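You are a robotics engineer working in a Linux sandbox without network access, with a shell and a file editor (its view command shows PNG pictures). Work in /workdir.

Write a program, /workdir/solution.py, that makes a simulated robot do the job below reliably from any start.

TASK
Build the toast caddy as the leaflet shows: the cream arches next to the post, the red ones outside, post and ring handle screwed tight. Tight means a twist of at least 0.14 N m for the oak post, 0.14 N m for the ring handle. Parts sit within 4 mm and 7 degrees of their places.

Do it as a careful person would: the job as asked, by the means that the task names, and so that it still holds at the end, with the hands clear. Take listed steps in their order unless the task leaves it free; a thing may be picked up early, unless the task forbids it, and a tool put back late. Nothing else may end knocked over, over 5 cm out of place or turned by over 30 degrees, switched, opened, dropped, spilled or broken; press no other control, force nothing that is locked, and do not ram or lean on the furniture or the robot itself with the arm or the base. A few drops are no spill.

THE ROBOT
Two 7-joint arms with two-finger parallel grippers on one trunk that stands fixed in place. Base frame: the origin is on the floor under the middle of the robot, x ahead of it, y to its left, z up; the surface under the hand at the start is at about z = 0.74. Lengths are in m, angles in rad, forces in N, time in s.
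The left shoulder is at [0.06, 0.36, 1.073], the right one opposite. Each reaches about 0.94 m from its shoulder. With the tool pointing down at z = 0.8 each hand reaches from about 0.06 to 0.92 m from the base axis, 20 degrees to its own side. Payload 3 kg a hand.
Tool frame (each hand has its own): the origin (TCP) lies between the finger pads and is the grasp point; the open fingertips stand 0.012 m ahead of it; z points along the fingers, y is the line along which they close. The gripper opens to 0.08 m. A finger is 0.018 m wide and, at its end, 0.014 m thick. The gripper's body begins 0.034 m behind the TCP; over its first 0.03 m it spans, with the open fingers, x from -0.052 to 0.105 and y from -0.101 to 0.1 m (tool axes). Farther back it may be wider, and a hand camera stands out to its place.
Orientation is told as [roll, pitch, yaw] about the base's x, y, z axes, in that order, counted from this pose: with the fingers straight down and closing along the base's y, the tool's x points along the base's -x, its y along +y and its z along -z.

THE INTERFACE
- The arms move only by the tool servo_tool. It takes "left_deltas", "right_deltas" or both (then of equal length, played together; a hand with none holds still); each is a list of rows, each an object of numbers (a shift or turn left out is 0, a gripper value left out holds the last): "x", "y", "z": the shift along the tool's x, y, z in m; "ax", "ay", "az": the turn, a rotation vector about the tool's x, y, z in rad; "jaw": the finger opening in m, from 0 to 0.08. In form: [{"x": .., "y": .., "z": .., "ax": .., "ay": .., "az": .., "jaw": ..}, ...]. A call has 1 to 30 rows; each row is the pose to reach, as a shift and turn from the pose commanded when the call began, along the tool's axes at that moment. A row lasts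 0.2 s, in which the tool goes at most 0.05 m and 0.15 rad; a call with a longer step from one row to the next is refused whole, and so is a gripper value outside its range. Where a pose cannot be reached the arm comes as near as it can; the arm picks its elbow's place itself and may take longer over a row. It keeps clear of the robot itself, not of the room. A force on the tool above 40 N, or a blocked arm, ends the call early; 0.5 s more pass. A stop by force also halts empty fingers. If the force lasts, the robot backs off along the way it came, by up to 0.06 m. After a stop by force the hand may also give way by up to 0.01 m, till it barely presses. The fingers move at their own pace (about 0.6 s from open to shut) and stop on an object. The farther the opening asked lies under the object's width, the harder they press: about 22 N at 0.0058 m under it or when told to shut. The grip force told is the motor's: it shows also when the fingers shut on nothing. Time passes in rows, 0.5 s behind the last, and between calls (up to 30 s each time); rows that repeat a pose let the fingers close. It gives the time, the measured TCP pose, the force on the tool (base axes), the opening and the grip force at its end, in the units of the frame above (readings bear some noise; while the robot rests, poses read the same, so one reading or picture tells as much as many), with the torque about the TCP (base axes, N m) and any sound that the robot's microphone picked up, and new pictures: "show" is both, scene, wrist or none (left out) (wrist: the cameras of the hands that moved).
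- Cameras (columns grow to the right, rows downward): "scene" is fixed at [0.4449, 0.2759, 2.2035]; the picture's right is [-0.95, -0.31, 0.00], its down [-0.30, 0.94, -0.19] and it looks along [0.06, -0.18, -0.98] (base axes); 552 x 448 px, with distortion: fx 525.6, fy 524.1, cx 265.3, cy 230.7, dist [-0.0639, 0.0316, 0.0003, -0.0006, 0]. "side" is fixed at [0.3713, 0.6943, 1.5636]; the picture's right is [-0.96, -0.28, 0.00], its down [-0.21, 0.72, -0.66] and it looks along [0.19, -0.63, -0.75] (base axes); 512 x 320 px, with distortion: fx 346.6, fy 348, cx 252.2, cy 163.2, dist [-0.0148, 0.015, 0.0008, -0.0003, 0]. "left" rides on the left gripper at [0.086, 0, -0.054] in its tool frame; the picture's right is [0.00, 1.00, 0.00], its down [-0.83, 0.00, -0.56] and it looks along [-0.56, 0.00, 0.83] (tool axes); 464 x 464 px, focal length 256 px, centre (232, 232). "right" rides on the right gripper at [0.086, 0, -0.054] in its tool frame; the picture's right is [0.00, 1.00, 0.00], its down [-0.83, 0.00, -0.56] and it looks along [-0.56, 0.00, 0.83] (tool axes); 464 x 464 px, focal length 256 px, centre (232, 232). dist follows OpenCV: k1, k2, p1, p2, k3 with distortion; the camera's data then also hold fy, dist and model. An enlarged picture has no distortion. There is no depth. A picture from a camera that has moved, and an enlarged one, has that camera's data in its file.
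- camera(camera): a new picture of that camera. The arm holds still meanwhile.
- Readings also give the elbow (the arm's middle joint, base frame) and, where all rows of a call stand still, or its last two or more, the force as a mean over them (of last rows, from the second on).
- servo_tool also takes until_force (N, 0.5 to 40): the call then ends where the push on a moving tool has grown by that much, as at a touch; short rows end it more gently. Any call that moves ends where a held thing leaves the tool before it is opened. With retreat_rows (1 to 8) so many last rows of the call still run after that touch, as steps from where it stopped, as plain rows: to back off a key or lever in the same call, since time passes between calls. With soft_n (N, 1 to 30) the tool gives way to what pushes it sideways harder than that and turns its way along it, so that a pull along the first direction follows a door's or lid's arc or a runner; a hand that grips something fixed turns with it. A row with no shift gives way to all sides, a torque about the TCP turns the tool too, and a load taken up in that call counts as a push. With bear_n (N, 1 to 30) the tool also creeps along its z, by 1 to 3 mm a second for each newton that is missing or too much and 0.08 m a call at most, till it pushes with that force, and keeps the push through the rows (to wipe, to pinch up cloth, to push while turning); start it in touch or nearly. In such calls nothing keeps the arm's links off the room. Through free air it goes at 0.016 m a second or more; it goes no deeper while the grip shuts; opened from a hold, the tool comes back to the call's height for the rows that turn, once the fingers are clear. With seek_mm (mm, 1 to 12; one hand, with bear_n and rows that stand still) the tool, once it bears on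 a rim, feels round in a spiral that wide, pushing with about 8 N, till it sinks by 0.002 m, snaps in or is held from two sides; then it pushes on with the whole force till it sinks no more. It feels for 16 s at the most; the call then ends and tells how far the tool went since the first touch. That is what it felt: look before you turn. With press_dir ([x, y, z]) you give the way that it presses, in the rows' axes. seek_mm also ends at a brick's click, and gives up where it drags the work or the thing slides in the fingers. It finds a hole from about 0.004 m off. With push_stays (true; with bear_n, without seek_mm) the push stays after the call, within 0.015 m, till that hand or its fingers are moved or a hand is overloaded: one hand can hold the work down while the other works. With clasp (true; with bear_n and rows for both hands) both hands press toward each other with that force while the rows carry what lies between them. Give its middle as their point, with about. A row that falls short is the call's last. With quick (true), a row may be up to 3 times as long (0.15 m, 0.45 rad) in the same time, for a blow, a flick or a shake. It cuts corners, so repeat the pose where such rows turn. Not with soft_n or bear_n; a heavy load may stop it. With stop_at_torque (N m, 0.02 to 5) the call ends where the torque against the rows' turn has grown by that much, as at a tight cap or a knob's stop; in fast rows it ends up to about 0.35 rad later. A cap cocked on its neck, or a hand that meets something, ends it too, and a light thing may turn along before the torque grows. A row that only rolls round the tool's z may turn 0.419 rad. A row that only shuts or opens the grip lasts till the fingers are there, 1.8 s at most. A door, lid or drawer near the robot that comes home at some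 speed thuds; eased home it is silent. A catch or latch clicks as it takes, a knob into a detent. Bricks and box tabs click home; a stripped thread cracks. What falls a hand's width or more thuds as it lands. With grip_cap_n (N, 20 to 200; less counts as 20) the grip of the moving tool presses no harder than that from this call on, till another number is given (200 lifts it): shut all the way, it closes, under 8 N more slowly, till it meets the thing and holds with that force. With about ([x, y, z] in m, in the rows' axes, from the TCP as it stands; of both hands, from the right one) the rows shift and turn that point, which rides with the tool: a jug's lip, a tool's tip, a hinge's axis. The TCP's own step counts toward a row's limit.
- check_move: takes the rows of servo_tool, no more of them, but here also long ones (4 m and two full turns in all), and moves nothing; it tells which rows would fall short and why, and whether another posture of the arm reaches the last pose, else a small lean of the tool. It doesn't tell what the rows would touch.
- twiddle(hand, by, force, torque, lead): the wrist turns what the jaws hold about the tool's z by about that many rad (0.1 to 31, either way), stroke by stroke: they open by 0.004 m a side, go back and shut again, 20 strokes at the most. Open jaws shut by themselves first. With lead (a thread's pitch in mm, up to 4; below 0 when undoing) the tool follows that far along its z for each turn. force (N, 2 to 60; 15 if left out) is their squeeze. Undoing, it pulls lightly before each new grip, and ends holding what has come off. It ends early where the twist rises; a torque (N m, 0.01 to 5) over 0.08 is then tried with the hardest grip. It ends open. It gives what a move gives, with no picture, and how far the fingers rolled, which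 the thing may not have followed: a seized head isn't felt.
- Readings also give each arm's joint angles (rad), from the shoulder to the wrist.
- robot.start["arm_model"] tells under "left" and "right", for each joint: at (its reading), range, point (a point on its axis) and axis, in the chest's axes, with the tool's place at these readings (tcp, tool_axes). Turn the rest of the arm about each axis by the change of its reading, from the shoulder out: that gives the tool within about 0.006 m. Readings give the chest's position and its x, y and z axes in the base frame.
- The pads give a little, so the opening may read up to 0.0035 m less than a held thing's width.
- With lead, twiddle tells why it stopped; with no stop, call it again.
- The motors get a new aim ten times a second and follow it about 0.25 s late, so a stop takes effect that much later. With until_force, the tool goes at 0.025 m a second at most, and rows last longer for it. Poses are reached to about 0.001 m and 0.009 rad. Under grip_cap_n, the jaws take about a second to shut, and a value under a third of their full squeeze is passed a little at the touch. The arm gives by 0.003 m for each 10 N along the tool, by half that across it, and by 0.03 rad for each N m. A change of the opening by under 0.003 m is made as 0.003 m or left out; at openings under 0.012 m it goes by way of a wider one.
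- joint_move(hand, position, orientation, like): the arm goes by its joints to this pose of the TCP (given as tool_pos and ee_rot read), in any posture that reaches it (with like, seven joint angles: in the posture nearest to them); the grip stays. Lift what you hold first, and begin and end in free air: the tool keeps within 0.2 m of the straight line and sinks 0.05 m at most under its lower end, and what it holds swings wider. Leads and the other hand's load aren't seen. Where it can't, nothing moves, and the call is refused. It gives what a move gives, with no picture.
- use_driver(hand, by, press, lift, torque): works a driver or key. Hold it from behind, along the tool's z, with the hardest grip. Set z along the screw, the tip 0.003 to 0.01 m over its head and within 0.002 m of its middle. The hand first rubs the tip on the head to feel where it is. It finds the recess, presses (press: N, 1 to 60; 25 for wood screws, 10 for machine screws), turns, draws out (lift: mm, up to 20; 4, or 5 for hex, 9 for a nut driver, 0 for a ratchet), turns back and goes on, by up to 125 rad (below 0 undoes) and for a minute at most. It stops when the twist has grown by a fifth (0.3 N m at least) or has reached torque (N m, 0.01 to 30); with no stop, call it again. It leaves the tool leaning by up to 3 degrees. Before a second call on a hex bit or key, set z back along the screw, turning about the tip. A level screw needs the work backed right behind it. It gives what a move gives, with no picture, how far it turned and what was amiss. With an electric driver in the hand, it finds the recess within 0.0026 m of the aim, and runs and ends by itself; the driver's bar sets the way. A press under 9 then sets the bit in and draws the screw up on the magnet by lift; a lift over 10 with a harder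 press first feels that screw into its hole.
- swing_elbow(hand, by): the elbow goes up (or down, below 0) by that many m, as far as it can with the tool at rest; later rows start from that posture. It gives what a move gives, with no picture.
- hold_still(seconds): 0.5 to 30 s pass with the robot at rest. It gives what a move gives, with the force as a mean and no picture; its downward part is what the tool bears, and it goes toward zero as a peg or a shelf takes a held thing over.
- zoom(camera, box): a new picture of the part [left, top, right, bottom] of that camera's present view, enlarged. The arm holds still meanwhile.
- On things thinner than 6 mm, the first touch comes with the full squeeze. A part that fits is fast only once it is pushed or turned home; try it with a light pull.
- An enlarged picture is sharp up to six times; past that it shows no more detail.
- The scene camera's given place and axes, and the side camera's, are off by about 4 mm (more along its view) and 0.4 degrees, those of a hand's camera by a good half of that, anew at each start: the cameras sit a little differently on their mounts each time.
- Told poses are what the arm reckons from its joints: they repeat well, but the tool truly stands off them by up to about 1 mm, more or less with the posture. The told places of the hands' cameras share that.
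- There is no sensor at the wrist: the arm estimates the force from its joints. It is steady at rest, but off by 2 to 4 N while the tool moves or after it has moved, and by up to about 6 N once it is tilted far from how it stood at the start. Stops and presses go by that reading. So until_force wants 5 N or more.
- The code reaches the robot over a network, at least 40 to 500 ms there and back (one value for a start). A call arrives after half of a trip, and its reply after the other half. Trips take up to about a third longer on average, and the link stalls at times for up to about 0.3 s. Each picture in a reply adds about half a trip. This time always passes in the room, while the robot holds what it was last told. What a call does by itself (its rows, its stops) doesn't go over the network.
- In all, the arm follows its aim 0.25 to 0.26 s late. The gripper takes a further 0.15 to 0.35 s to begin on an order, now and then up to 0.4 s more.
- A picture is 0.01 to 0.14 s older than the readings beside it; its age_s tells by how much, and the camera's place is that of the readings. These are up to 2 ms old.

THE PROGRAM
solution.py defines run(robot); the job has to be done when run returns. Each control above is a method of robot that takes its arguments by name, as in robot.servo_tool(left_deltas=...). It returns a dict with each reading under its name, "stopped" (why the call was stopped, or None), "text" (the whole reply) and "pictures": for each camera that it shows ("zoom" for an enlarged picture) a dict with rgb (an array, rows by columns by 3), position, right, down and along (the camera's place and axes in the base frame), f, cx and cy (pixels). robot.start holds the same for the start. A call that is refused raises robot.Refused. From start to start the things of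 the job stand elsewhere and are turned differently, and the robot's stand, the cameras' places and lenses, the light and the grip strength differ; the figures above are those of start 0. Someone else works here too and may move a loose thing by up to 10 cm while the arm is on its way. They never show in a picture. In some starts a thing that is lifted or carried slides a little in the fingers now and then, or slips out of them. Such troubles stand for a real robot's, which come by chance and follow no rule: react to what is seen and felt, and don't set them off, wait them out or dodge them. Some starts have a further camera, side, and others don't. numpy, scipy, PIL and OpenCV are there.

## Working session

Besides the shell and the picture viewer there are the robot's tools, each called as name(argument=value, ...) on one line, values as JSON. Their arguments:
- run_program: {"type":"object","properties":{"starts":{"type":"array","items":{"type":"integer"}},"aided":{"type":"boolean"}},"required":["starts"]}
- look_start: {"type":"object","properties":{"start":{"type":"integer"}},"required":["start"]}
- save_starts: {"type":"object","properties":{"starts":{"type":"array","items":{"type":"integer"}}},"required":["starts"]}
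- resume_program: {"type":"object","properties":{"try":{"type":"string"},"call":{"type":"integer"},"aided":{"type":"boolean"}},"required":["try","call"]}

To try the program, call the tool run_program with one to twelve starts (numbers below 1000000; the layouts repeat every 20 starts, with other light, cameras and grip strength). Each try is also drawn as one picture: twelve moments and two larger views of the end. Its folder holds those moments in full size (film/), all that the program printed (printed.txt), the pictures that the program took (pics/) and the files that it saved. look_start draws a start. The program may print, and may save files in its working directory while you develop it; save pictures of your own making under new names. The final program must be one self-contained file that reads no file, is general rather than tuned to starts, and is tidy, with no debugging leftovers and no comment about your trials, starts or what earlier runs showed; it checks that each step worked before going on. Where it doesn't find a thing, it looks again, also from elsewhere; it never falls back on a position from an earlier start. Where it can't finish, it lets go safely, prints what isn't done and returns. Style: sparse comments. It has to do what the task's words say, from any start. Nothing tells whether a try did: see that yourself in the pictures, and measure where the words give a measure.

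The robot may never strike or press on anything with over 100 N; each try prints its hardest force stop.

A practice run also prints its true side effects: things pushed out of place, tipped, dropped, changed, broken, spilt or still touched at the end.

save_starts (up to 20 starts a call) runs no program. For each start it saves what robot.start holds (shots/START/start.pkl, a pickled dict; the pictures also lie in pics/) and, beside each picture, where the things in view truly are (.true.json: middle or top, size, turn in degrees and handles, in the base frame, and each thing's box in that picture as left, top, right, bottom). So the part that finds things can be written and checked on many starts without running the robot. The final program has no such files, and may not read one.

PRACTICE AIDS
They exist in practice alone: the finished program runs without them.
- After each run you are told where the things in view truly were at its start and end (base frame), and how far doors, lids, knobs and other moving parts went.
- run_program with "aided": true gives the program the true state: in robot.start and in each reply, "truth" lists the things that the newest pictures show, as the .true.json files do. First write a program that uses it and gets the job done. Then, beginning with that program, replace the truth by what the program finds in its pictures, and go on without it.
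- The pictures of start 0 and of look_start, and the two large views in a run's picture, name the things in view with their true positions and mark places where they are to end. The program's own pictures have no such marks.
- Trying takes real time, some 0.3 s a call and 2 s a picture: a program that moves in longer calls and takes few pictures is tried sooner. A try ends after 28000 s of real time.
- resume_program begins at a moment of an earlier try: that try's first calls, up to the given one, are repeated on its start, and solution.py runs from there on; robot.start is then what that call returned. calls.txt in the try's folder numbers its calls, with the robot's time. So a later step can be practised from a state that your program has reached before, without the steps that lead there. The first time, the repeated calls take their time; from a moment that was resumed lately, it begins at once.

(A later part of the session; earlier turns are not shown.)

View /workdir/dev/m.png

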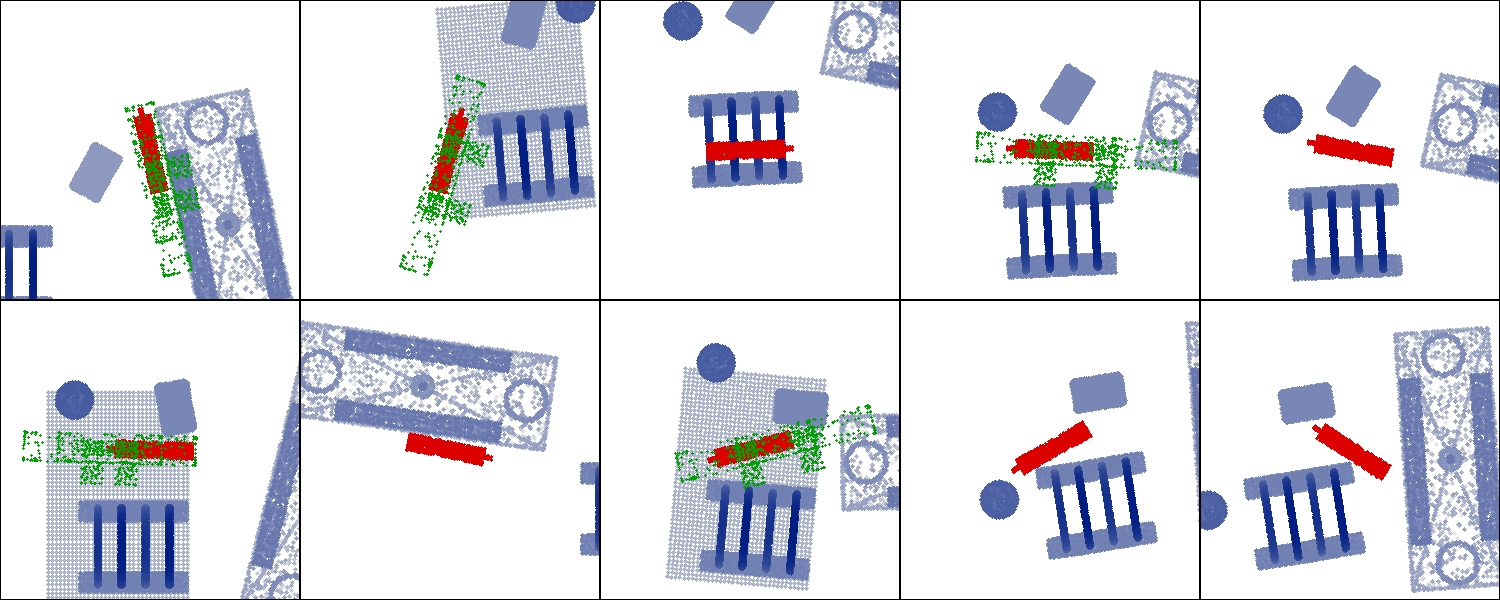

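```bash
cd /workdir; ls dev; wc -l dev/p*.py
```

```text
B013.pkl
a.txt
b.txt
ba.py
bad0.pkl
bad1.pkl
bak14
basic.py
build.sh
cal005.pkl
calib.py
col.py
collect.py
data.py
dbg.py
dr.py
e1.py
e2.py
e3.py
e4.py
e5.py
e6.py
ed.py
exp.py
geo1.py
geo2.py
lg.sh
m.png
m2.png
mont.py
off.py
p1.py
p2.py
p2_old.py
p3.py
p4.py
scenes0.png
scenes1.png
sk.py
sub.py
t_a.py
t_bad.py
t_base.py
t_chk.py
t_close.py
t_cream.py
t_fall.py
t_fb.py
t_find.py
t_geo.py
t_geo2.py
t_leaf.py
t_nudge.py
t_plan.py
t_pot.py
t_ring.py
t_shape.py
t_stock.py
t_v.py
t_why.py
truth.py
   248 dev/p1.py
   645 dev/p2.py
   632 dev/p2_old.py
   151 dev/p3.py
   760 dev/p4.py
  2436 total
```

```bash
cd /workdir/dev; cat p1.py
```

```text
"""Builds the toast caddy: post, crumb trays, cream arches, red arches, pots, ring handle."""
from collections import namedtuple
from copy import copy
from functools import partial
from itertools import product

import cv2
import numpy as np
from scipy.ndimage import binary_closing, binary_dilation, binary_opening, distance_transform_edt
from scipy.optimize import least_squares
from scipy.spatial import cKDTree
from scipy.spatial.transform import Rotation

TABLE, BOARD = 0.740, 0.748
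UP = np.array([0.0, 0.0, 1.0])


class Trouble(Exception):
    """A step did not work."""


def best_first(items):
    return sorted(items, key=lambda item: -item[0])


# ---------------------------------------------------------------- geometry

def turn(vector):
    return Rotation.from_rotvec(vector).as_matrix()


def rotvec(R):
    return Rotation.from_matrix(R).as_rotvec()


def pose(p=(0, 0, 0), R=None):
    T = np.eye(4)
    T[:3, 3] = p
    if R is not None:
        T[:3, :3] = R
    return T


def shift(x=0.0, y=0.0, z=0.0):
    return pose((x, y, z))


def rx(a):
    return pose(R=turn([a, 0, 0]))


def ry(a):
    return pose(R=turn([0, a, 0]))


def rz(a):
    return pose(R=turn([0, 0, a]))


def inv(T):
    return pose(-T[:3, :3].T @ T[:3, 3], T[:3, :3].T)


def apply(T, points):
    return np.asarray(points) @ T[:3, :3].T + T[:3, 3]


def unit(v):
    return v / np.maximum(np.linalg.norm(v, axis=-1, keepdims=True), 1e-12)


def yaw_of(T):
    return np.arctan2(T[1, 0], T[0, 0])


def gap(A, B):
    return np.linalg.norm(A[:3, 3] - B[:3, 3]), np.linalg.norm(rotvec(A[:3, :3].T @ B[:3, :3]))


def swing(a, b):
    """Rotation vector of the shortest turn from direction a to direction b."""
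    axis = np.cross(a, b)
    return unit(axis) * np.arctan2(np.linalg.norm(axis), a @ b)


DOWN = ry(np.pi)
LENS = pose((0.0856, 0, -0.0547), np.array([[0, -0.827, -0.562], [1, 0, 0], [0, -0.562, 0.827]]))


def tool_down(p, yaw=0.0, pitch=0.0):
    return pose(p) @ rz(yaw) @ ry(pitch) @ DOWN


def looking_at(point, distance, yaw=0.0, pitch=0.0):
    """Tool pose that has the point in the middle of the hand's picture."""
    T = tool_down((0, 0, 0), yaw, pitch)
    return pose(point - apply(T @ LENS, [0, 0, distance])) @ T


# ---------------------------------------------------------------- arms

class Arm:
    def __init__(self, job, name):
        self.job, self.robot, self.name = job, job.robot, name
        self.side = 1 if name == "left" else -1
        start = self.robot.start
        model = start["arm_model"][name]
        chest = pose(start["chest position"], np.array(start["chest axes"]).T)
        self.q0 = np.array(model["at"])
        self.limits = np.array(model["range"])
        self.points = apply(chest, model["point"])
        self.axes = np.array(model["axis"]) @ chest[:3, :3].T
        self.tcp0 = chest @ pose(model["tcp"], np.array(model["tool_axes"]).T)
        self.sense = int(np.sign(self.axes[6] @ self.tcp0[:3, 2]))
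        self.mount, self.cast = np.zeros(6), np.zeros(2)
        self.home = tool_down((0.42, 0.42 * self.side, 1.08))
        self.load = self.grip = self.grasp = None

    def read(self, what):
        return np.array(self.job.state[f"{self.name}_{what}"])

    @property
    def tool(self):
        R = Rotation.from_euler("xyz", self.read("ee_rot")).as_matrix()
        return pose(self.read("tool_pos"), R) @ DOWN

    @property
    def width(self):
        return float(self.read("gripper_width"))

    @property
    def joints(self):
        return self.read("joint angles")

    def forward(self, q):
        T, points, axes = np.eye(4), [], []
        turns = turn(self.axes * (q - self.q0)[:, None])
        for point, axis, R in zip(self.points, self.axes, turns):
            points.append(apply(T, point))
            axes.append(T[:3, :3] @ axis)
            T = T @ pose(point - R @ point, R)
        return T @ self.tcp0, np.array(points), np.array(axes)

    def solve(self, goal):
        """Joint angles with the elbow up, and how far they are from the arm's limits."""
        q = self.q0.copy()
        q[[2, 4]] = 0
        reach = goal[:2, 3] - self.points[0, :2]
        q[0] = np.arctan2(reach[1], reach[0]) * self.axes[0, 2]
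        T = self.forward(q)[0]
        upright = turn(swing(T[:3, 2], goal[:3, 2])) @ T[:3, :3]
        q[6] += rotvec(goal[:3, :3] @ upright.T) @ goal[:3, 2] * self.sense
        for _ in range(25):
            T, points, axes = self.forward(q)
            error = np.r_[goal[:3, 3] - T[:3, 3], 0.3 * rotvec(goal[:3, :3] @ T[:3, :3].T)]
            if np.linalg.norm(error) < 5e-4:
                break
            J = np.r_[np.cross(axes, T[:3, 3] - points).T, 0.3 * axes.T] * [1, 1, 0.4, 1, 1, 1, 1]
            step = J.T @ np.linalg.solve(J @ J.T + 1e-4 * np.eye(6), error) * [1, 1, 0.4, 1, 1, 1, 1]
            q += step * min(1, 0.5 / np.abs(step).max())
        else:
            return q, -1.0
        middle = self.limits[6].mean()
        q[6] = middle + (q[6] - middle + np.pi) % (2 * np.pi) - np.pi
        margin = np.minimum(q - self.limits[:, 0], self.limits[:, 1] - q)
        margin[3] -= 0.35
        return q, margin.min()

    def winding(self, q):
        """How far the wrist may still roll clockwise, and the other way."""
        return np.abs(self.limits[6] - q[6])[::-self.sense] - 0.3

    def path(self, goals, speed=1.0):
        """Poses of single rows through the goals; the wrist rolls the way its joint allows."""
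        T, wrist, poses = self.tool, self.joints[6], []
        for goal in goals:
            lean = swing(T[:3, 2], goal[:3, 2])
            roll = rotvec((turn(lean) @ T[:3, :3]).T @ goal[:3, :3])[2]
            move = goal[:3, 3] - T[:3, 3]
            if abs(roll) > 0.3 or np.linalg.norm(move[:2]) > 0.1:
                end = self.solve(goal)[0][6]
                roll += 2 * np.pi * np.round((self.sense * (end - wrist) - roll) / (2 * np.pi))
                wrist = end
            angle = np.hypot(np.linalg.norm(lean), roll)
            count = int(np.ceil(max(np.linalg.norm(move) / 0.048, angle / 0.14, 1e-3) / speed))
            for s in np.arange(1, count + 1) / count:
                poses.append(pose(T[:3, 3] + s * move, turn(s * lean) @ T[:3, :3]) @ rz(s * roll))
            T = goal
        return poses

    def spheres(self, T, q, rolling=False):
        """Centres and radii of spheres that enclose the hand and the arm."""
        links = self.forward(q)[1]
        hand = [(0, y, -0.07) for y in (-0.07, 0, 0.07)] + [(0, -0.03, -0.01), (0, 0.03, -0.01), (0.08, 0, -0.06), (0, 0, -0.07)]
        centres = np.r_[np.linspace(links[1], links[3], 4), np.linspace(links[3], links[5], 7),
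                        np.linspace(links[5], apply(T, [0, 0, -0.14]), 3), apply(T, hand)]
        return centres, np.r_[[0.07] * 14, [0.045] * 3, [0.03] * 3, 0.115 * rolling]

    def rows(self, origin, poses, jaw=None):
        rows, last = [], np.zeros(3)
        for T in poses:
            D = inv(origin) @ T
            r = rotvec(D[:3, :3])
            last = min(r, r - 2 * np.pi * unit(r), key=lambda v: np.linalg.norm(v - last))
            rows.append(dict(zip(("x", "y", "z", "ax", "ay", "az"), map(float, np.r_[D[:3, 3], last]))))
            if jaw is not None:
                rows[-1]["jaw"] = float(np.clip(jaw, 0, 0.08))
        return rows

    def reaches(self, *goals):
        poses = self.path(goals)
        rows = self.rows(self.tool, poses[::-(len(poses) // 12 + 1)][::-1])
        try:
            text = self.robot.check_move(**{self.name + "_deltas": rows})["text"]  #D
            if "short" in text: note("    no reach", self.name, goals[-1][:3, 3] * 1e3, goals[-1][:3, 2], self.solve(goals[-1])[1], text[:140], text[140:280])  #D
            return "short" not in text  #D
            return "short" not in self.robot.check_move(**{self.name + "_deltas": rows})["text"]
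        except self.robot.Refused:
            return False

    def play(self, poses, jaw=None, **options):
        """Runs the rows; false if they ended at a touch that was felt for."""
        origin, stopped = self.tool, None
        for k in range(0, len(poses), 30):
            rows = self.rows(origin, poses[k:k + 30], jaw)
            stopped = self.job.call("servo_tool", **{self.name + "_deltas": rows}, **options)["stopped"]
            origin = poses[k:k + 30][-1]
            if stopped:
                break
        if stopped and "until_force" not in options:
            raise Trouble(f"the {self.name} hand was stopped")
        return not stopped

    def feel(self):
        if self.load and self.width < 0.45 * self.grasp.width:
            part, self.load = self.load, None
            part.T = self.tool @ self.grip
            part.T[2, 3] -= part.floor - TABLE - 0.01
            raise Trouble(f"the {part.kind.name} slipped out of the fingers")

    def go(self, *goals, jaw=None, speed=1.0, **options):
        return self.play(self.path(goals, speed), jaw, **options)

    def jaw(self, width):
        self.play([self.tool], width)
        return self.width
```

```bash
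cd /workdir/dev; cat p4.py | head -400
```

```text
# ---------------------------------------------------------------- the job

NEEDED = {TALL: 4, LOW: 4, JAM: 1, BUTTER: 1, TRAY: 2, RING: 1, POST: 1}
POST_PLACE = shift(z=SEAT)
HOVER, REACH = 0.026, 0.76
LEAD, THREAD = 0.001 / (2 * np.pi), 18.4


class Job:
    def __init__(self, robot):
        self.robot, self.state = robot, robot.start
        self.arms = [Arm(self, "left"), Arm(self, "right")]
        self.base = self.level = self.leaflet = None
        self.boards = np.zeros((1, 3))
        self.loose, self.fitted, self.racks, self.tried, self.views = [], [], [], [], []
        self.rng = np.random.default_rng(0)

    def call(self, name, **arguments):
        reply = getattr(self.robot, name)(**arguments)
        if "clock" in reply:
            self.state = self.robot.hold_still(seconds=1.0) if "left the tool" in (reply["stopped"] or "") else reply
            for arm in self.arms:
                arm.feel()
        return reply

    def other(self, arm):
        return self.arms[arm is self.arms[0]]

    # ---- what stands where

    def parts(self, without=None):
        return [p for p in self.loose if p is not without] + [Part(kind, self.base @ place) for kind, place in self.fitted]

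    def missing(self, kind):
        return NEEDED[kind] - sum(part.kind is kind for part in self.parts())

    def points(self, without=None):
        clouds = [p.points for p in self.parts(without)] + [apply(T, CLOUDS["rack"]) for T in self.racks]
        clouds += [apply(T, CLOUDS[name]) for name, T in (("base", self.base), ("leaflet", self.leaflet)) if T is not None]
        return np.concatenate(clouds + [self.boards])

    def pieces(self, around, without=None):
        return [piece for p in self.parts(without) if np.linalg.norm(p.centre - around) < 0.3 for piece in p.pieces]

    def sits(self, part, place, ease=1.0):
        D, straight = inv(self.base @ place) @ part.T, np.cos(0.115 * ease)
        any_way = part.kind is RING or len(part.kind.spins) > 2
        near = np.linalg.norm(D[:3, 3]) < ease * (0.005 if part.kind in SCREWED else 0.004)
        return near and D[2, 2] > straight and (any_way or abs(D[0, 0]) > straight)

    # ---- moving

    def route(self, arm, goal):
        """Up, across at the lowest clear height, and down."""
        start, points = arm.tool, self.points(arm.load)
        for height in np.arange(0.84, 1.2, 0.02):
            ends = [raised(start, height), raised(goal, height)]
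            poses = [T for T in arm.path(ends, 0.6) if T[2, 3] > height - 1e-4]
            rooms = [min(clearance(points, T, 0.08)) for T in poses]
            if arm.load:
                rooms += [distance(apply(inv(T @ arm.grip), points), [arm.load.kind.cloud]) for T in poses]
                rooms += [apply(T @ arm.grip, arm.load.kind.cloud)[:, 2].min() - TABLE - 0.01 for T in poses]
            if min(rooms) > 0.022:
                break
        return [T for T, end in zip(ends, (start, goal)) if T[2, 3] > end[2, 3] + 1e-4] + [goal]

    def travel(self, arm, goal, jaw=None):
        arm.go(*self.route(arm, goal), jaw=jaw)
        off, askew = gap(arm.tool, goal)
        if off > 0.006 or askew > 0.05:
            note("short", arm.name, off, askew, goal[:3, 3], arm.joints, arm.solve(goal), self.state["stopped"])  #D
            raise Trouble(f"the {arm.name} hand did not get where it should")

    def park(self, arm):
        if gap(arm.tool, arm.home)[0] > 0.02:
            for mover in [self.other(arm)] * (not arm.reaches(*self.route(arm, arm.home))) + [arm]:
                mover.go(*self.route(mover, mover.home))

    # ---- looking

    def look(self, arm, around=None, radius=0.0):
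        if around is None:
            view = View(self.call("camera", camera=arm.name)["pictures"][arm.name], arm)
        else:
            sight = Sight(arm.tool @ LENS)
            half = int(np.clip(radius / sight.scale(around), 40, 232))
            u, v = (int(c) for c in np.clip(sight.project(around), half, 464 - half))
            reply = self.call("zoom", camera=arm.name, box=[u - half, v - half, u + half, v + half])
            view = View(reply["pictures"]["zoom"], arm)
        other = self.other(arm)
        return view.behind(moved(hand_pieces(other.width), other.tool))

    def vantage(self, arm, part, lenses, across=None, marks=None):
        """Bring a hand's camera to see a part from another side than these lenses do.

        It should look partly along the direction across, and see the marks as well."""
        other, centre = self.other(arm), part.centre
        points, theirs = self.points(part), other.spheres(other.tool, other.joints, part.kind in SCREWED)
        blocking = self.pieces(centre, part) + moved(hand_pieces(other.width), other.tool)
        rays, options = [unit(centre - lens[:3, 3]) for lens in lenses], []
        for yaw, far, pitch in self.rng.uniform([-np.pi, 0.27, -0.3], [np.pi, 0.5, 0.4], (240, 3)):
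            P = looking_at(centre, far, yaw, pitch)
            q, margin = arm.solve(P)
            room = apart(arm.spheres(P, q), theirs)
            if margin < 0.02 or room < 0.01 or min(clearance(points, P, 0.08)) < 0.025:
                continue
            sight = Sight(P @ LENS, 300, (116, 116), (232, 232)).behind(blocking)
            ray = sight.lens[:3, 2]
            worth = sight.shows(part.points[::7]).mean() * min([0.6] + [np.linalg.norm(np.cross(ray, r)) for r in rays]) / 0.6
            if across is not None:
                worth *= 0.3 + min(abs(ray @ across), 0.55)
            if marks is not None:
                worth *= 0.3 + 0.7 * min(sight.behind(part.pieces).shows(marks).mean() / 0.5, 1)
            ease = 0.3 * min(margin, 0.4) + 2 * min(room, 0.06) - 0.03 * np.abs(q - arm.joints).max() - 0.5 * far
            options.append((worth + ease, P))
        for score, P in best_first(options)[:16]:
            if arm.reaches(*self.route(arm, P)):
                note("  vantage", len(options), score, max(o[0] for o in options))  #D
                return arm.go(*self.route(arm, P), jaw=0.08)
        raise Trouble(f"no place from which to see the {part.kind.name}")

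    def look_round(self, part, radius):
        """Four views of a part from different sides, by the nearer hand."""
        arm = min(self.arms, key=lambda arm: np.linalg.norm(part.centre - arm.points[0]))
        self.park(self.other(arm))
        views = []
        for _ in range(4):
            self.vantage(arm, part, [view.lens for view in views])
            views.append(self.look(arm, part.centre, radius))
        return views

    def overview(self, vary):
        views = []
        for arm in self.arms:
            self.park(self.other(arm))
            for x, y, pitch in ((0.38, 0.40, 0.05), (0.62, 0.40, 0.3), (0.52, 0.12, 0.3)):
                dx, dy, yaw = vary * self.rng.uniform(-1, 1, 3) * [0.06, 0.08, 0.8]
                arm.go(*self.route(arm, tool_down((x + dx, y * arm.side + dy, 1.08), yaw, pitch)), jaw=0.08)
                views.append(self.look(arm))
        return views

    def follow_base(self, views, search=True):
        """Find the base again; of its two alike ways round, keep the one that is in use."""
        covered, enough = [view.behind(self.pieces(self.base[:3, 3])) for view in views], 0.5 - 0.016 * len(self.fitted)
        T, share = fit_base(covered, self.base, reaches=(0.007, 0.004, 0.002, 0.0012))
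        note("  base", (T[:3, 3] - self.base[:3, 3]) * 1e3, np.degrees(yaw_of(inv(self.base) @ T)), share)  #D
        if search and share < enough:
            T, share = find_loaded(views, self.base, self.fitted) if len(self.fitted) > 4 else find_base(views)
            enough -= 0.1 * (len(self.fitted) <= 4)
            note("find base", share)  #D
        if share >= enough:
            self.base = shift(*T[:2, 3], self.level) @ rz(yaw_of(T) + np.pi * (T[:3, 0] @ self.base[:3, 0] < 0))
        return share >= enough

    def watch(self, arm):
        return self.follow_base([self.look(arm, self.base[:3, 3], 0.21)])

    def prepare(self):
        for attempt in range(4):
            views = self.overview(attempt > 0)
            for arm in self.arms:
                wood = np.concatenate([v.tint[v.mask("wood") * v.free > 0.5] for v in views if v.arm is arm])
                arm.cast = np.median(wood, axis=0) - WOOD if len(wood) else arm.cast
            self.base, share = find_base(views[2::3])
            if share > 0.35 and all(self.calibrate(arm) for arm in self.arms[::-1]):
                break
        else:
            raise Trouble("the base was not found")
        for view in views:
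            view.lens, view.masks = nudged(view.told, np.zeros(3), view.arm.mount), {}
        self.level, self.leaflet, self.boards = self.base[2, 3], find_leaflet(views), find_boards(views)
        self.take_stock(views, NEEDED, 1)
        self.racks = [p.T for p in self.loose if p.kind in ARCHES]

    def calibrate(self, arm):
        self.park(self.other(arm))
        views = []
        for yaw, pitch, far in ((0.9, -0.1, 0.29), (0, 0.3, 0.3), (-1.3, 0, 0.28), (-2.6, 0.1, 0.3)):
            arm.go(*self.route(arm, looking_at(self.base[:3, 3], far, yaw * arm.side, pitch)))
            views.append(self.look(arm, self.base[:3, 3], 0.19))
        self.base, used = calibrate(views, self.base)
        note("calibrated", used, arm.mount * 1e3, arm.cast, self.base[2, 3] * 1e3 - 740)  #D
        return used >= 2

    def hide_fixtures(self, views):
        for view in views:
            view.hide(moved(STUD, self.base) + ([] if self.leaflet is None else moved(LEAFLET, self.leaflet)))

    def take_stock(self, views, kinds, rests=None):
        """Look for the parts that are not accounted for."""
        self.views = views
        self.hide_fixtures(views)
        for kind in kinds:
            for view in views:
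                view.hide([piece for part in self.parts() for piece in part.pieces], 0.004)
            found = find(views, kind, kind.rests[:rests], self.missing(kind))
            note("stock", kind.name, *((round(m, 2), apply(T, kind.centre) * 1e3, round(T[2, 2], 2)) for m, T in found))  #D
            self.loose += [Part(kind, T) for mark, T in found if mark > 0.8 * kind.sure]

    def search(self, views, part, near, reach):
        """Find a part in any pose; true if it shows."""
        views, kind = [view.behind(self.pieces(near, part)) for view in views], part.kind
        others = np.concatenate([p.points for p in self.parts(part)] + [np.zeros((1, 3))])
        mark, T = track(views, kind, part.T, 0.5 * FALLEN)
        found = [(1.1 * mark, T)] + find_fallen(views, kind, others, near, reach)
        mark, T = max(found, key=lambda item: item[0])
        note("search", kind.name, mark, apply(T, kind.centre) * 1e3, T[:3, 2], [round(m, 2) for m, _ in found], shot=(views, kind, T)); keep(self, views, part, near, T)  #D
        part.T, part.known, part.upset = T, True, True
        return mark > max(kind.sure, 0.22)

    def locate(self, part):
        views = self.look_round(part, 0.17)
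        self.follow_base(views, search=False)
        self.hide_fixtures(views)
        if not self.search(views, part, part.centre, 0.22):
            self.loose.remove(part)

    def survey(self, kind):
        """Look over the whole table for a lost part, then closely where it seems to be."""
        views, before = self.overview(True), list(self.loose)
        self.follow_base(views[2::3])
        self.take_stock([copy(view) for view in views], [kind])
        if self.missing(kind):
            part = Part(kind, self.base)
            self.hide_fixtures(views)
            self.search(views, part, np.array([0.6, 0, TABLE]), np.array([0.36, 0.7]))
            self.loose.append(part)
        for part in [p for p in self.loose if p not in before]:
            self.locate(part)

    # ---- choosing grasps

    def fittings(self, arm, part, grip, width, place):
        """Rated ways to set the part at its place, best first."""
        points, found = self.points(part), []
        for spin in part.kind.spins:
            T = shift(z=ENTRY[part.kind][1] - 0.002) @ self.base @ place @ spin @ inv(grip)
            score = rating(arm, points, [T, shift(z=0.03) @ T], width + 0.003)
            if score is not None and part.kind in SCREWED:
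                score += 0.3 * min(arm.winding(arm.solve(T)[0])[0] - 3.7, 0)
            if score is not None:
                found.append((score - 0.8 * arm.side * T[1, 2], place @ spin))
        return best_first(found)

    def reachable(self, arm, fits, grip):
        return next((spun for _, spun in fits[:6] if arm.reaches(*self.route(arm, self.base @ spun @ inv(grip)))), None)

    def plans(self, arm, part, place, pinches=False):
        """Ways to pick the part up: with grasps that can fit it, or with any pinch."""
        if part.centre[1] * arm.side < -0.15:
            return []
        points, floor, found = self.points(None if pinches else part), part.floor, []
        points = points[np.linalg.norm(points - part.centre, axis=1) < 0.25]

        def rated(grasp, spins):
            for G in (spin @ grasp.pose for spin in spins):
                T = part.T @ G
                score = rating(arm, points, [T, T @ shift(z=-0.04), shift(z=0.03) @ T], grasp.opening, floor)
                if score is not None:
                    yield score, G

        def add(score, grasp, G, fits):
            score -= sum(np.all(np.less(gap(part.T @ G, other), (0.012, 0.6))) for other in self.tried)
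            score -= np.linalg.norm((self.base @ place)[:3, 3] - arm.points[0])
            found.append(Plan(score + self.rng.normal(0, 0.02), arm, part, grasp, G, fits))

        for grasp, ease in pinch_grasps(part) if pinches else ():
            for score, G in rated(grasp, [np.eye(4)]):
                add(score + ease, grasp, G, [])
        for grasp in () if pinches else GRASPS[part.kind]:
            picks = best_first(rated(grasp, part.kind.spins))[:4]
            fits = self.fittings(arm, part, inv(grasp.pose), grasp.width, place) if picks else []
            for score, G in picks if fits else ():
                add(min(score, fits[0][0]) + 0.3 * (score + fits[0][0]) - grasp.cost, grasp, G, fits)
        return found

    def options(self, parts, place):
        """Plans, best first: those that fit a part at once, then those for a hand-over, then any."""
        for plan in best_first(plan for part in parts for arm in self.arms for plan in self.plans(arm, part, place))[:30]:
            self.park(self.other(plan.arm))
            if plan.score > 0 and self.reachable(plan.arm, plan.fits, inv(plan.grasp.pose)) is not None:
                yield plan
        plans = best_first(plan for part in parts for arm in self.arms for plan in self.plans(arm, part, place, True))
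        for plan in plans[:40]:
            if plan.score > plans[0].score - 1.2 and self.exchanges(plan.arm, plan.part, inv(plan.pick), plan.grasp.width, place):
                yield plan
        yield from plans[:40]

    def choose(self, kind, place):
        """A part that has fallen goes first, as it may be in the way."""
        for upset in (True, False) if len(self.tried) < 4 else ():
            for plan in self.options([p for p in self.loose if p.kind is kind and p.upset == upset], place):
                arm, T = plan.arm, plan.part.T @ plan.pick
                self.park(self.other(arm))
                if arm.reaches(*self.route(arm, T @ shift(z=-0.04)), T):
                    note("chose", arm.name, kind.name, plan.part.centre * 1e3, plan.score, len(plan.fits), plan.grasp.width, plan.grasp.pose[:3, 3] * 1e3, T[:3, 2])  #D
                    return plan
        self.tried = []
        for part in (p for p in self.loose if p.kind is kind):
            part.known = False
            if part.upset:
                self.nudge(part, place)
        raise Trouble(f"no {kind.name} in sight that can be picked up")

    def nudges(self, part, place):
        """Ways to slide a hemmed-in part to where it can be gripped: the hand, with its first and last pose."""
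        points, centre, body = self.points(part), part.centre, part.points[::3]
        walls = cKDTree(points[points[:, 2] > part.floor + 0.002])
        for far, k in product((0.04, 0.08, 0.13), (0, 4, 1, 3, 5, 7, 2, 6)):
            heading = np.arctan2(part.T[1, 2], part.T[0, 2]) + k * np.pi / 4
            way, side = rz(heading)[:3, :2].T
            room = [walls.query(body + s * way)[0].min() for s in np.arange(0, far + 0.01, 0.005)]
            if min(room) < min(room[0] - 0.001, 0.004):
                continue
            rear = ((body - centre) @ way)[np.abs((body - centre) @ side) < 0.012].min(initial=0) - 0.022
            point, found = [*(centre + rear * way)[:2], np.clip(centre[2], part.floor + 0.004, part.floor + 0.012) + 0.01], []
            for arm, yaw in product(self.arms, np.arange(8) * np.pi / 4):
                poses = [pose(s * way) @ tool_down(point, heading + yaw) for s in np.linspace(0, far + 0.01, 6)]
                score = rating(arm, points, poses, 0.003, part.floor)
                found += [] if score is None else [(score - np.linalg.norm(centre - arm.points[0]), arm, poses[0], poses[-1])]
            slid, part.T = part.T, pose(far * way) @ part.T
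            free = found and sum(len(self.plans(arm, part, place, True)) for arm in self.arms) > 3
            part.T = slid
            yield from (way[1:] for way in best_first(found)[:3] if free)

    def nudge(self, part, place):
        for arm, first, last in self.nudges(part, place):
            self.park(self.other(arm))
            if arm.reaches(*self.route(arm, first), last):
                note("nudge", arm.name, first[:3, 3] * 1e3, last[:3, 3] * 1e3)  #D
                self.travel(arm, shift(z=0.035) @ first, 0.003)
                if arm.go(first, speed=0.07, until_force=7):
                    arm.go(last, speed=0.09, until_force=8)
                part.T = pose(arm.tool[:3, 3] - first[:3, 3]) @ part.T
                return arm.go(shift(z=0.04) @ arm.tool, speed=0.4)

    def exchanges(self, giver, part, grip, width, place):
        """Ways for the other hand to take a held part over: its grasp, and where the giver holds out the part."""
        taker, found = self.other(giver), []
        hand = apply(inv(grip), cloud(hand_pieces(width + 0.012), 0.006, 300))
        for grasp in GRASPS[part.kind]:
            rooms = [(min(distance(apply(inv(G @ shift(z=-back)), hand), hand_pieces(grasp.opening)) for back in (0, 0.02, 0.04)), G)
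                     for G in (spin @ grasp.pose for spin in part.kind.spins)]
            rooms = [(room, G) for room, G in rooms if room > 0.004]
            if rooms and self.fittings(taker, part, inv(grasp.pose), grasp.width, place):
                found += [(score + 40 * room - grasp.cost, grasp, G, T) for room, G in rooms for score, T in self.meetings(giver, grip @ G)]
        return best_first(found)

    def meetings(self, giver, relative):
        """Rated poses for the giver at which the taker can stand at the relative pose."""
        taker, z = self.other(giver), relative[:3, 2]
        between, across = unit(UP + z + [1e-3, 0, 0]), unit(UP - z)
        across = unit(across - between * (across @ between))
        own = pose(R=np.c_[np.cross(across, between), across, between])
        for yaw in (-0.5, 0, 0.5):
            for roll in (-0.25, 0, 0.25):
                T = tool_down((0.45, 0, 1.03), yaw + np.pi * (giver.side > 0)) @ rx(roll) @ inv(own)
                margin = min(giver.solve(T)[1], taker.solve(T @ relative)[1])
                if margin > 0:
                    yield min(margin, 0.5) - 0.2 * (T @ relative)[2, 2], T

    # ---- picking up and putting down

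    def take(self, arm, part, grasp, G, spread):
        """Find the part from two sides and close the fingers on it."""
        kind, views, part.known = part.kind, [], False
        self.vantage(arm, part, [part.T @ G @ shift(z=-0.04) @ LENS], (part.T @ G)[:3, 1])
        for step in range(2):
            views.append(self.look(arm, part.centre, kind.radius + 0.035).behind(self.pieces(part.centre, part)))
            mark, T = track(views, kind, part.T, spread)
            if step:
                mark = min(mark, 2 * track(views[1:], kind, T, 0.1 * spread)[0])
            note("see", mark, (apply(T, kind.centre) - part.centre) * 1e3, np.degrees(gap(T, part.T)[1]), shot=(views, kind, T))  #D
            if mark < kind.sure:
                raise Trouble(f"the {kind.name} is not where it was")
            part.T = T @ rz(-yaw_of(inv(part.T) @ T)) if len(kind.spins) > 2 else T
            if not step:
                self.approach(arm, part.T @ G @ shift(z=-0.04), grasp.opening)
        goal = part.T @ G
        self.tried.append(goal)
        arm.go(goal @ shift(z=-0.035), until_force=7) and arm.go(goal, speed=0.07, until_force=7)
        if gap(arm.tool, goal)[0] > 0.006:
            note("met", *offsets(inv(goal) @ arm.tool), arm.read("force"), arm.read("ft_torque"), clearance(self.points(part), goal, grasp.opening))  #D
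            arm.go(arm.tool @ shift(z=-0.04), speed=0.4)
            raise Trouble(f"the fingers met something on the way to the {kind.name}")
        width = arm.jaw(0)
        note("grip", width, gap(arm.tool, goal)[0] * 1e3, self.state["stopped"])  #D
        if not -0.0045 < width - grasp.width < 0.002 or width < 0.0025:
            arm.jaw(max(grasp.opening, width + 0.006))
            arm.go(arm.tool @ shift(z=-0.04), speed=0.4)
            raise Trouble(f"the fingers did not close on the {kind.name}")
        offset = (inv(arm.tool) @ goal)[:3, 3] * [1, 0, 1]
        arm.load, arm.grasp, arm.grip = part, grasp, pose(offset) @ inv(grasp.pose)
        part.T = arm.tool @ arm.grip
        self.tried.pop()

    def approach(self, arm, goal, opening):
        if self.other(arm).load:
            arm.go(goal @ shift(z=-0.08), goal, jaw=opening)
        else:
```

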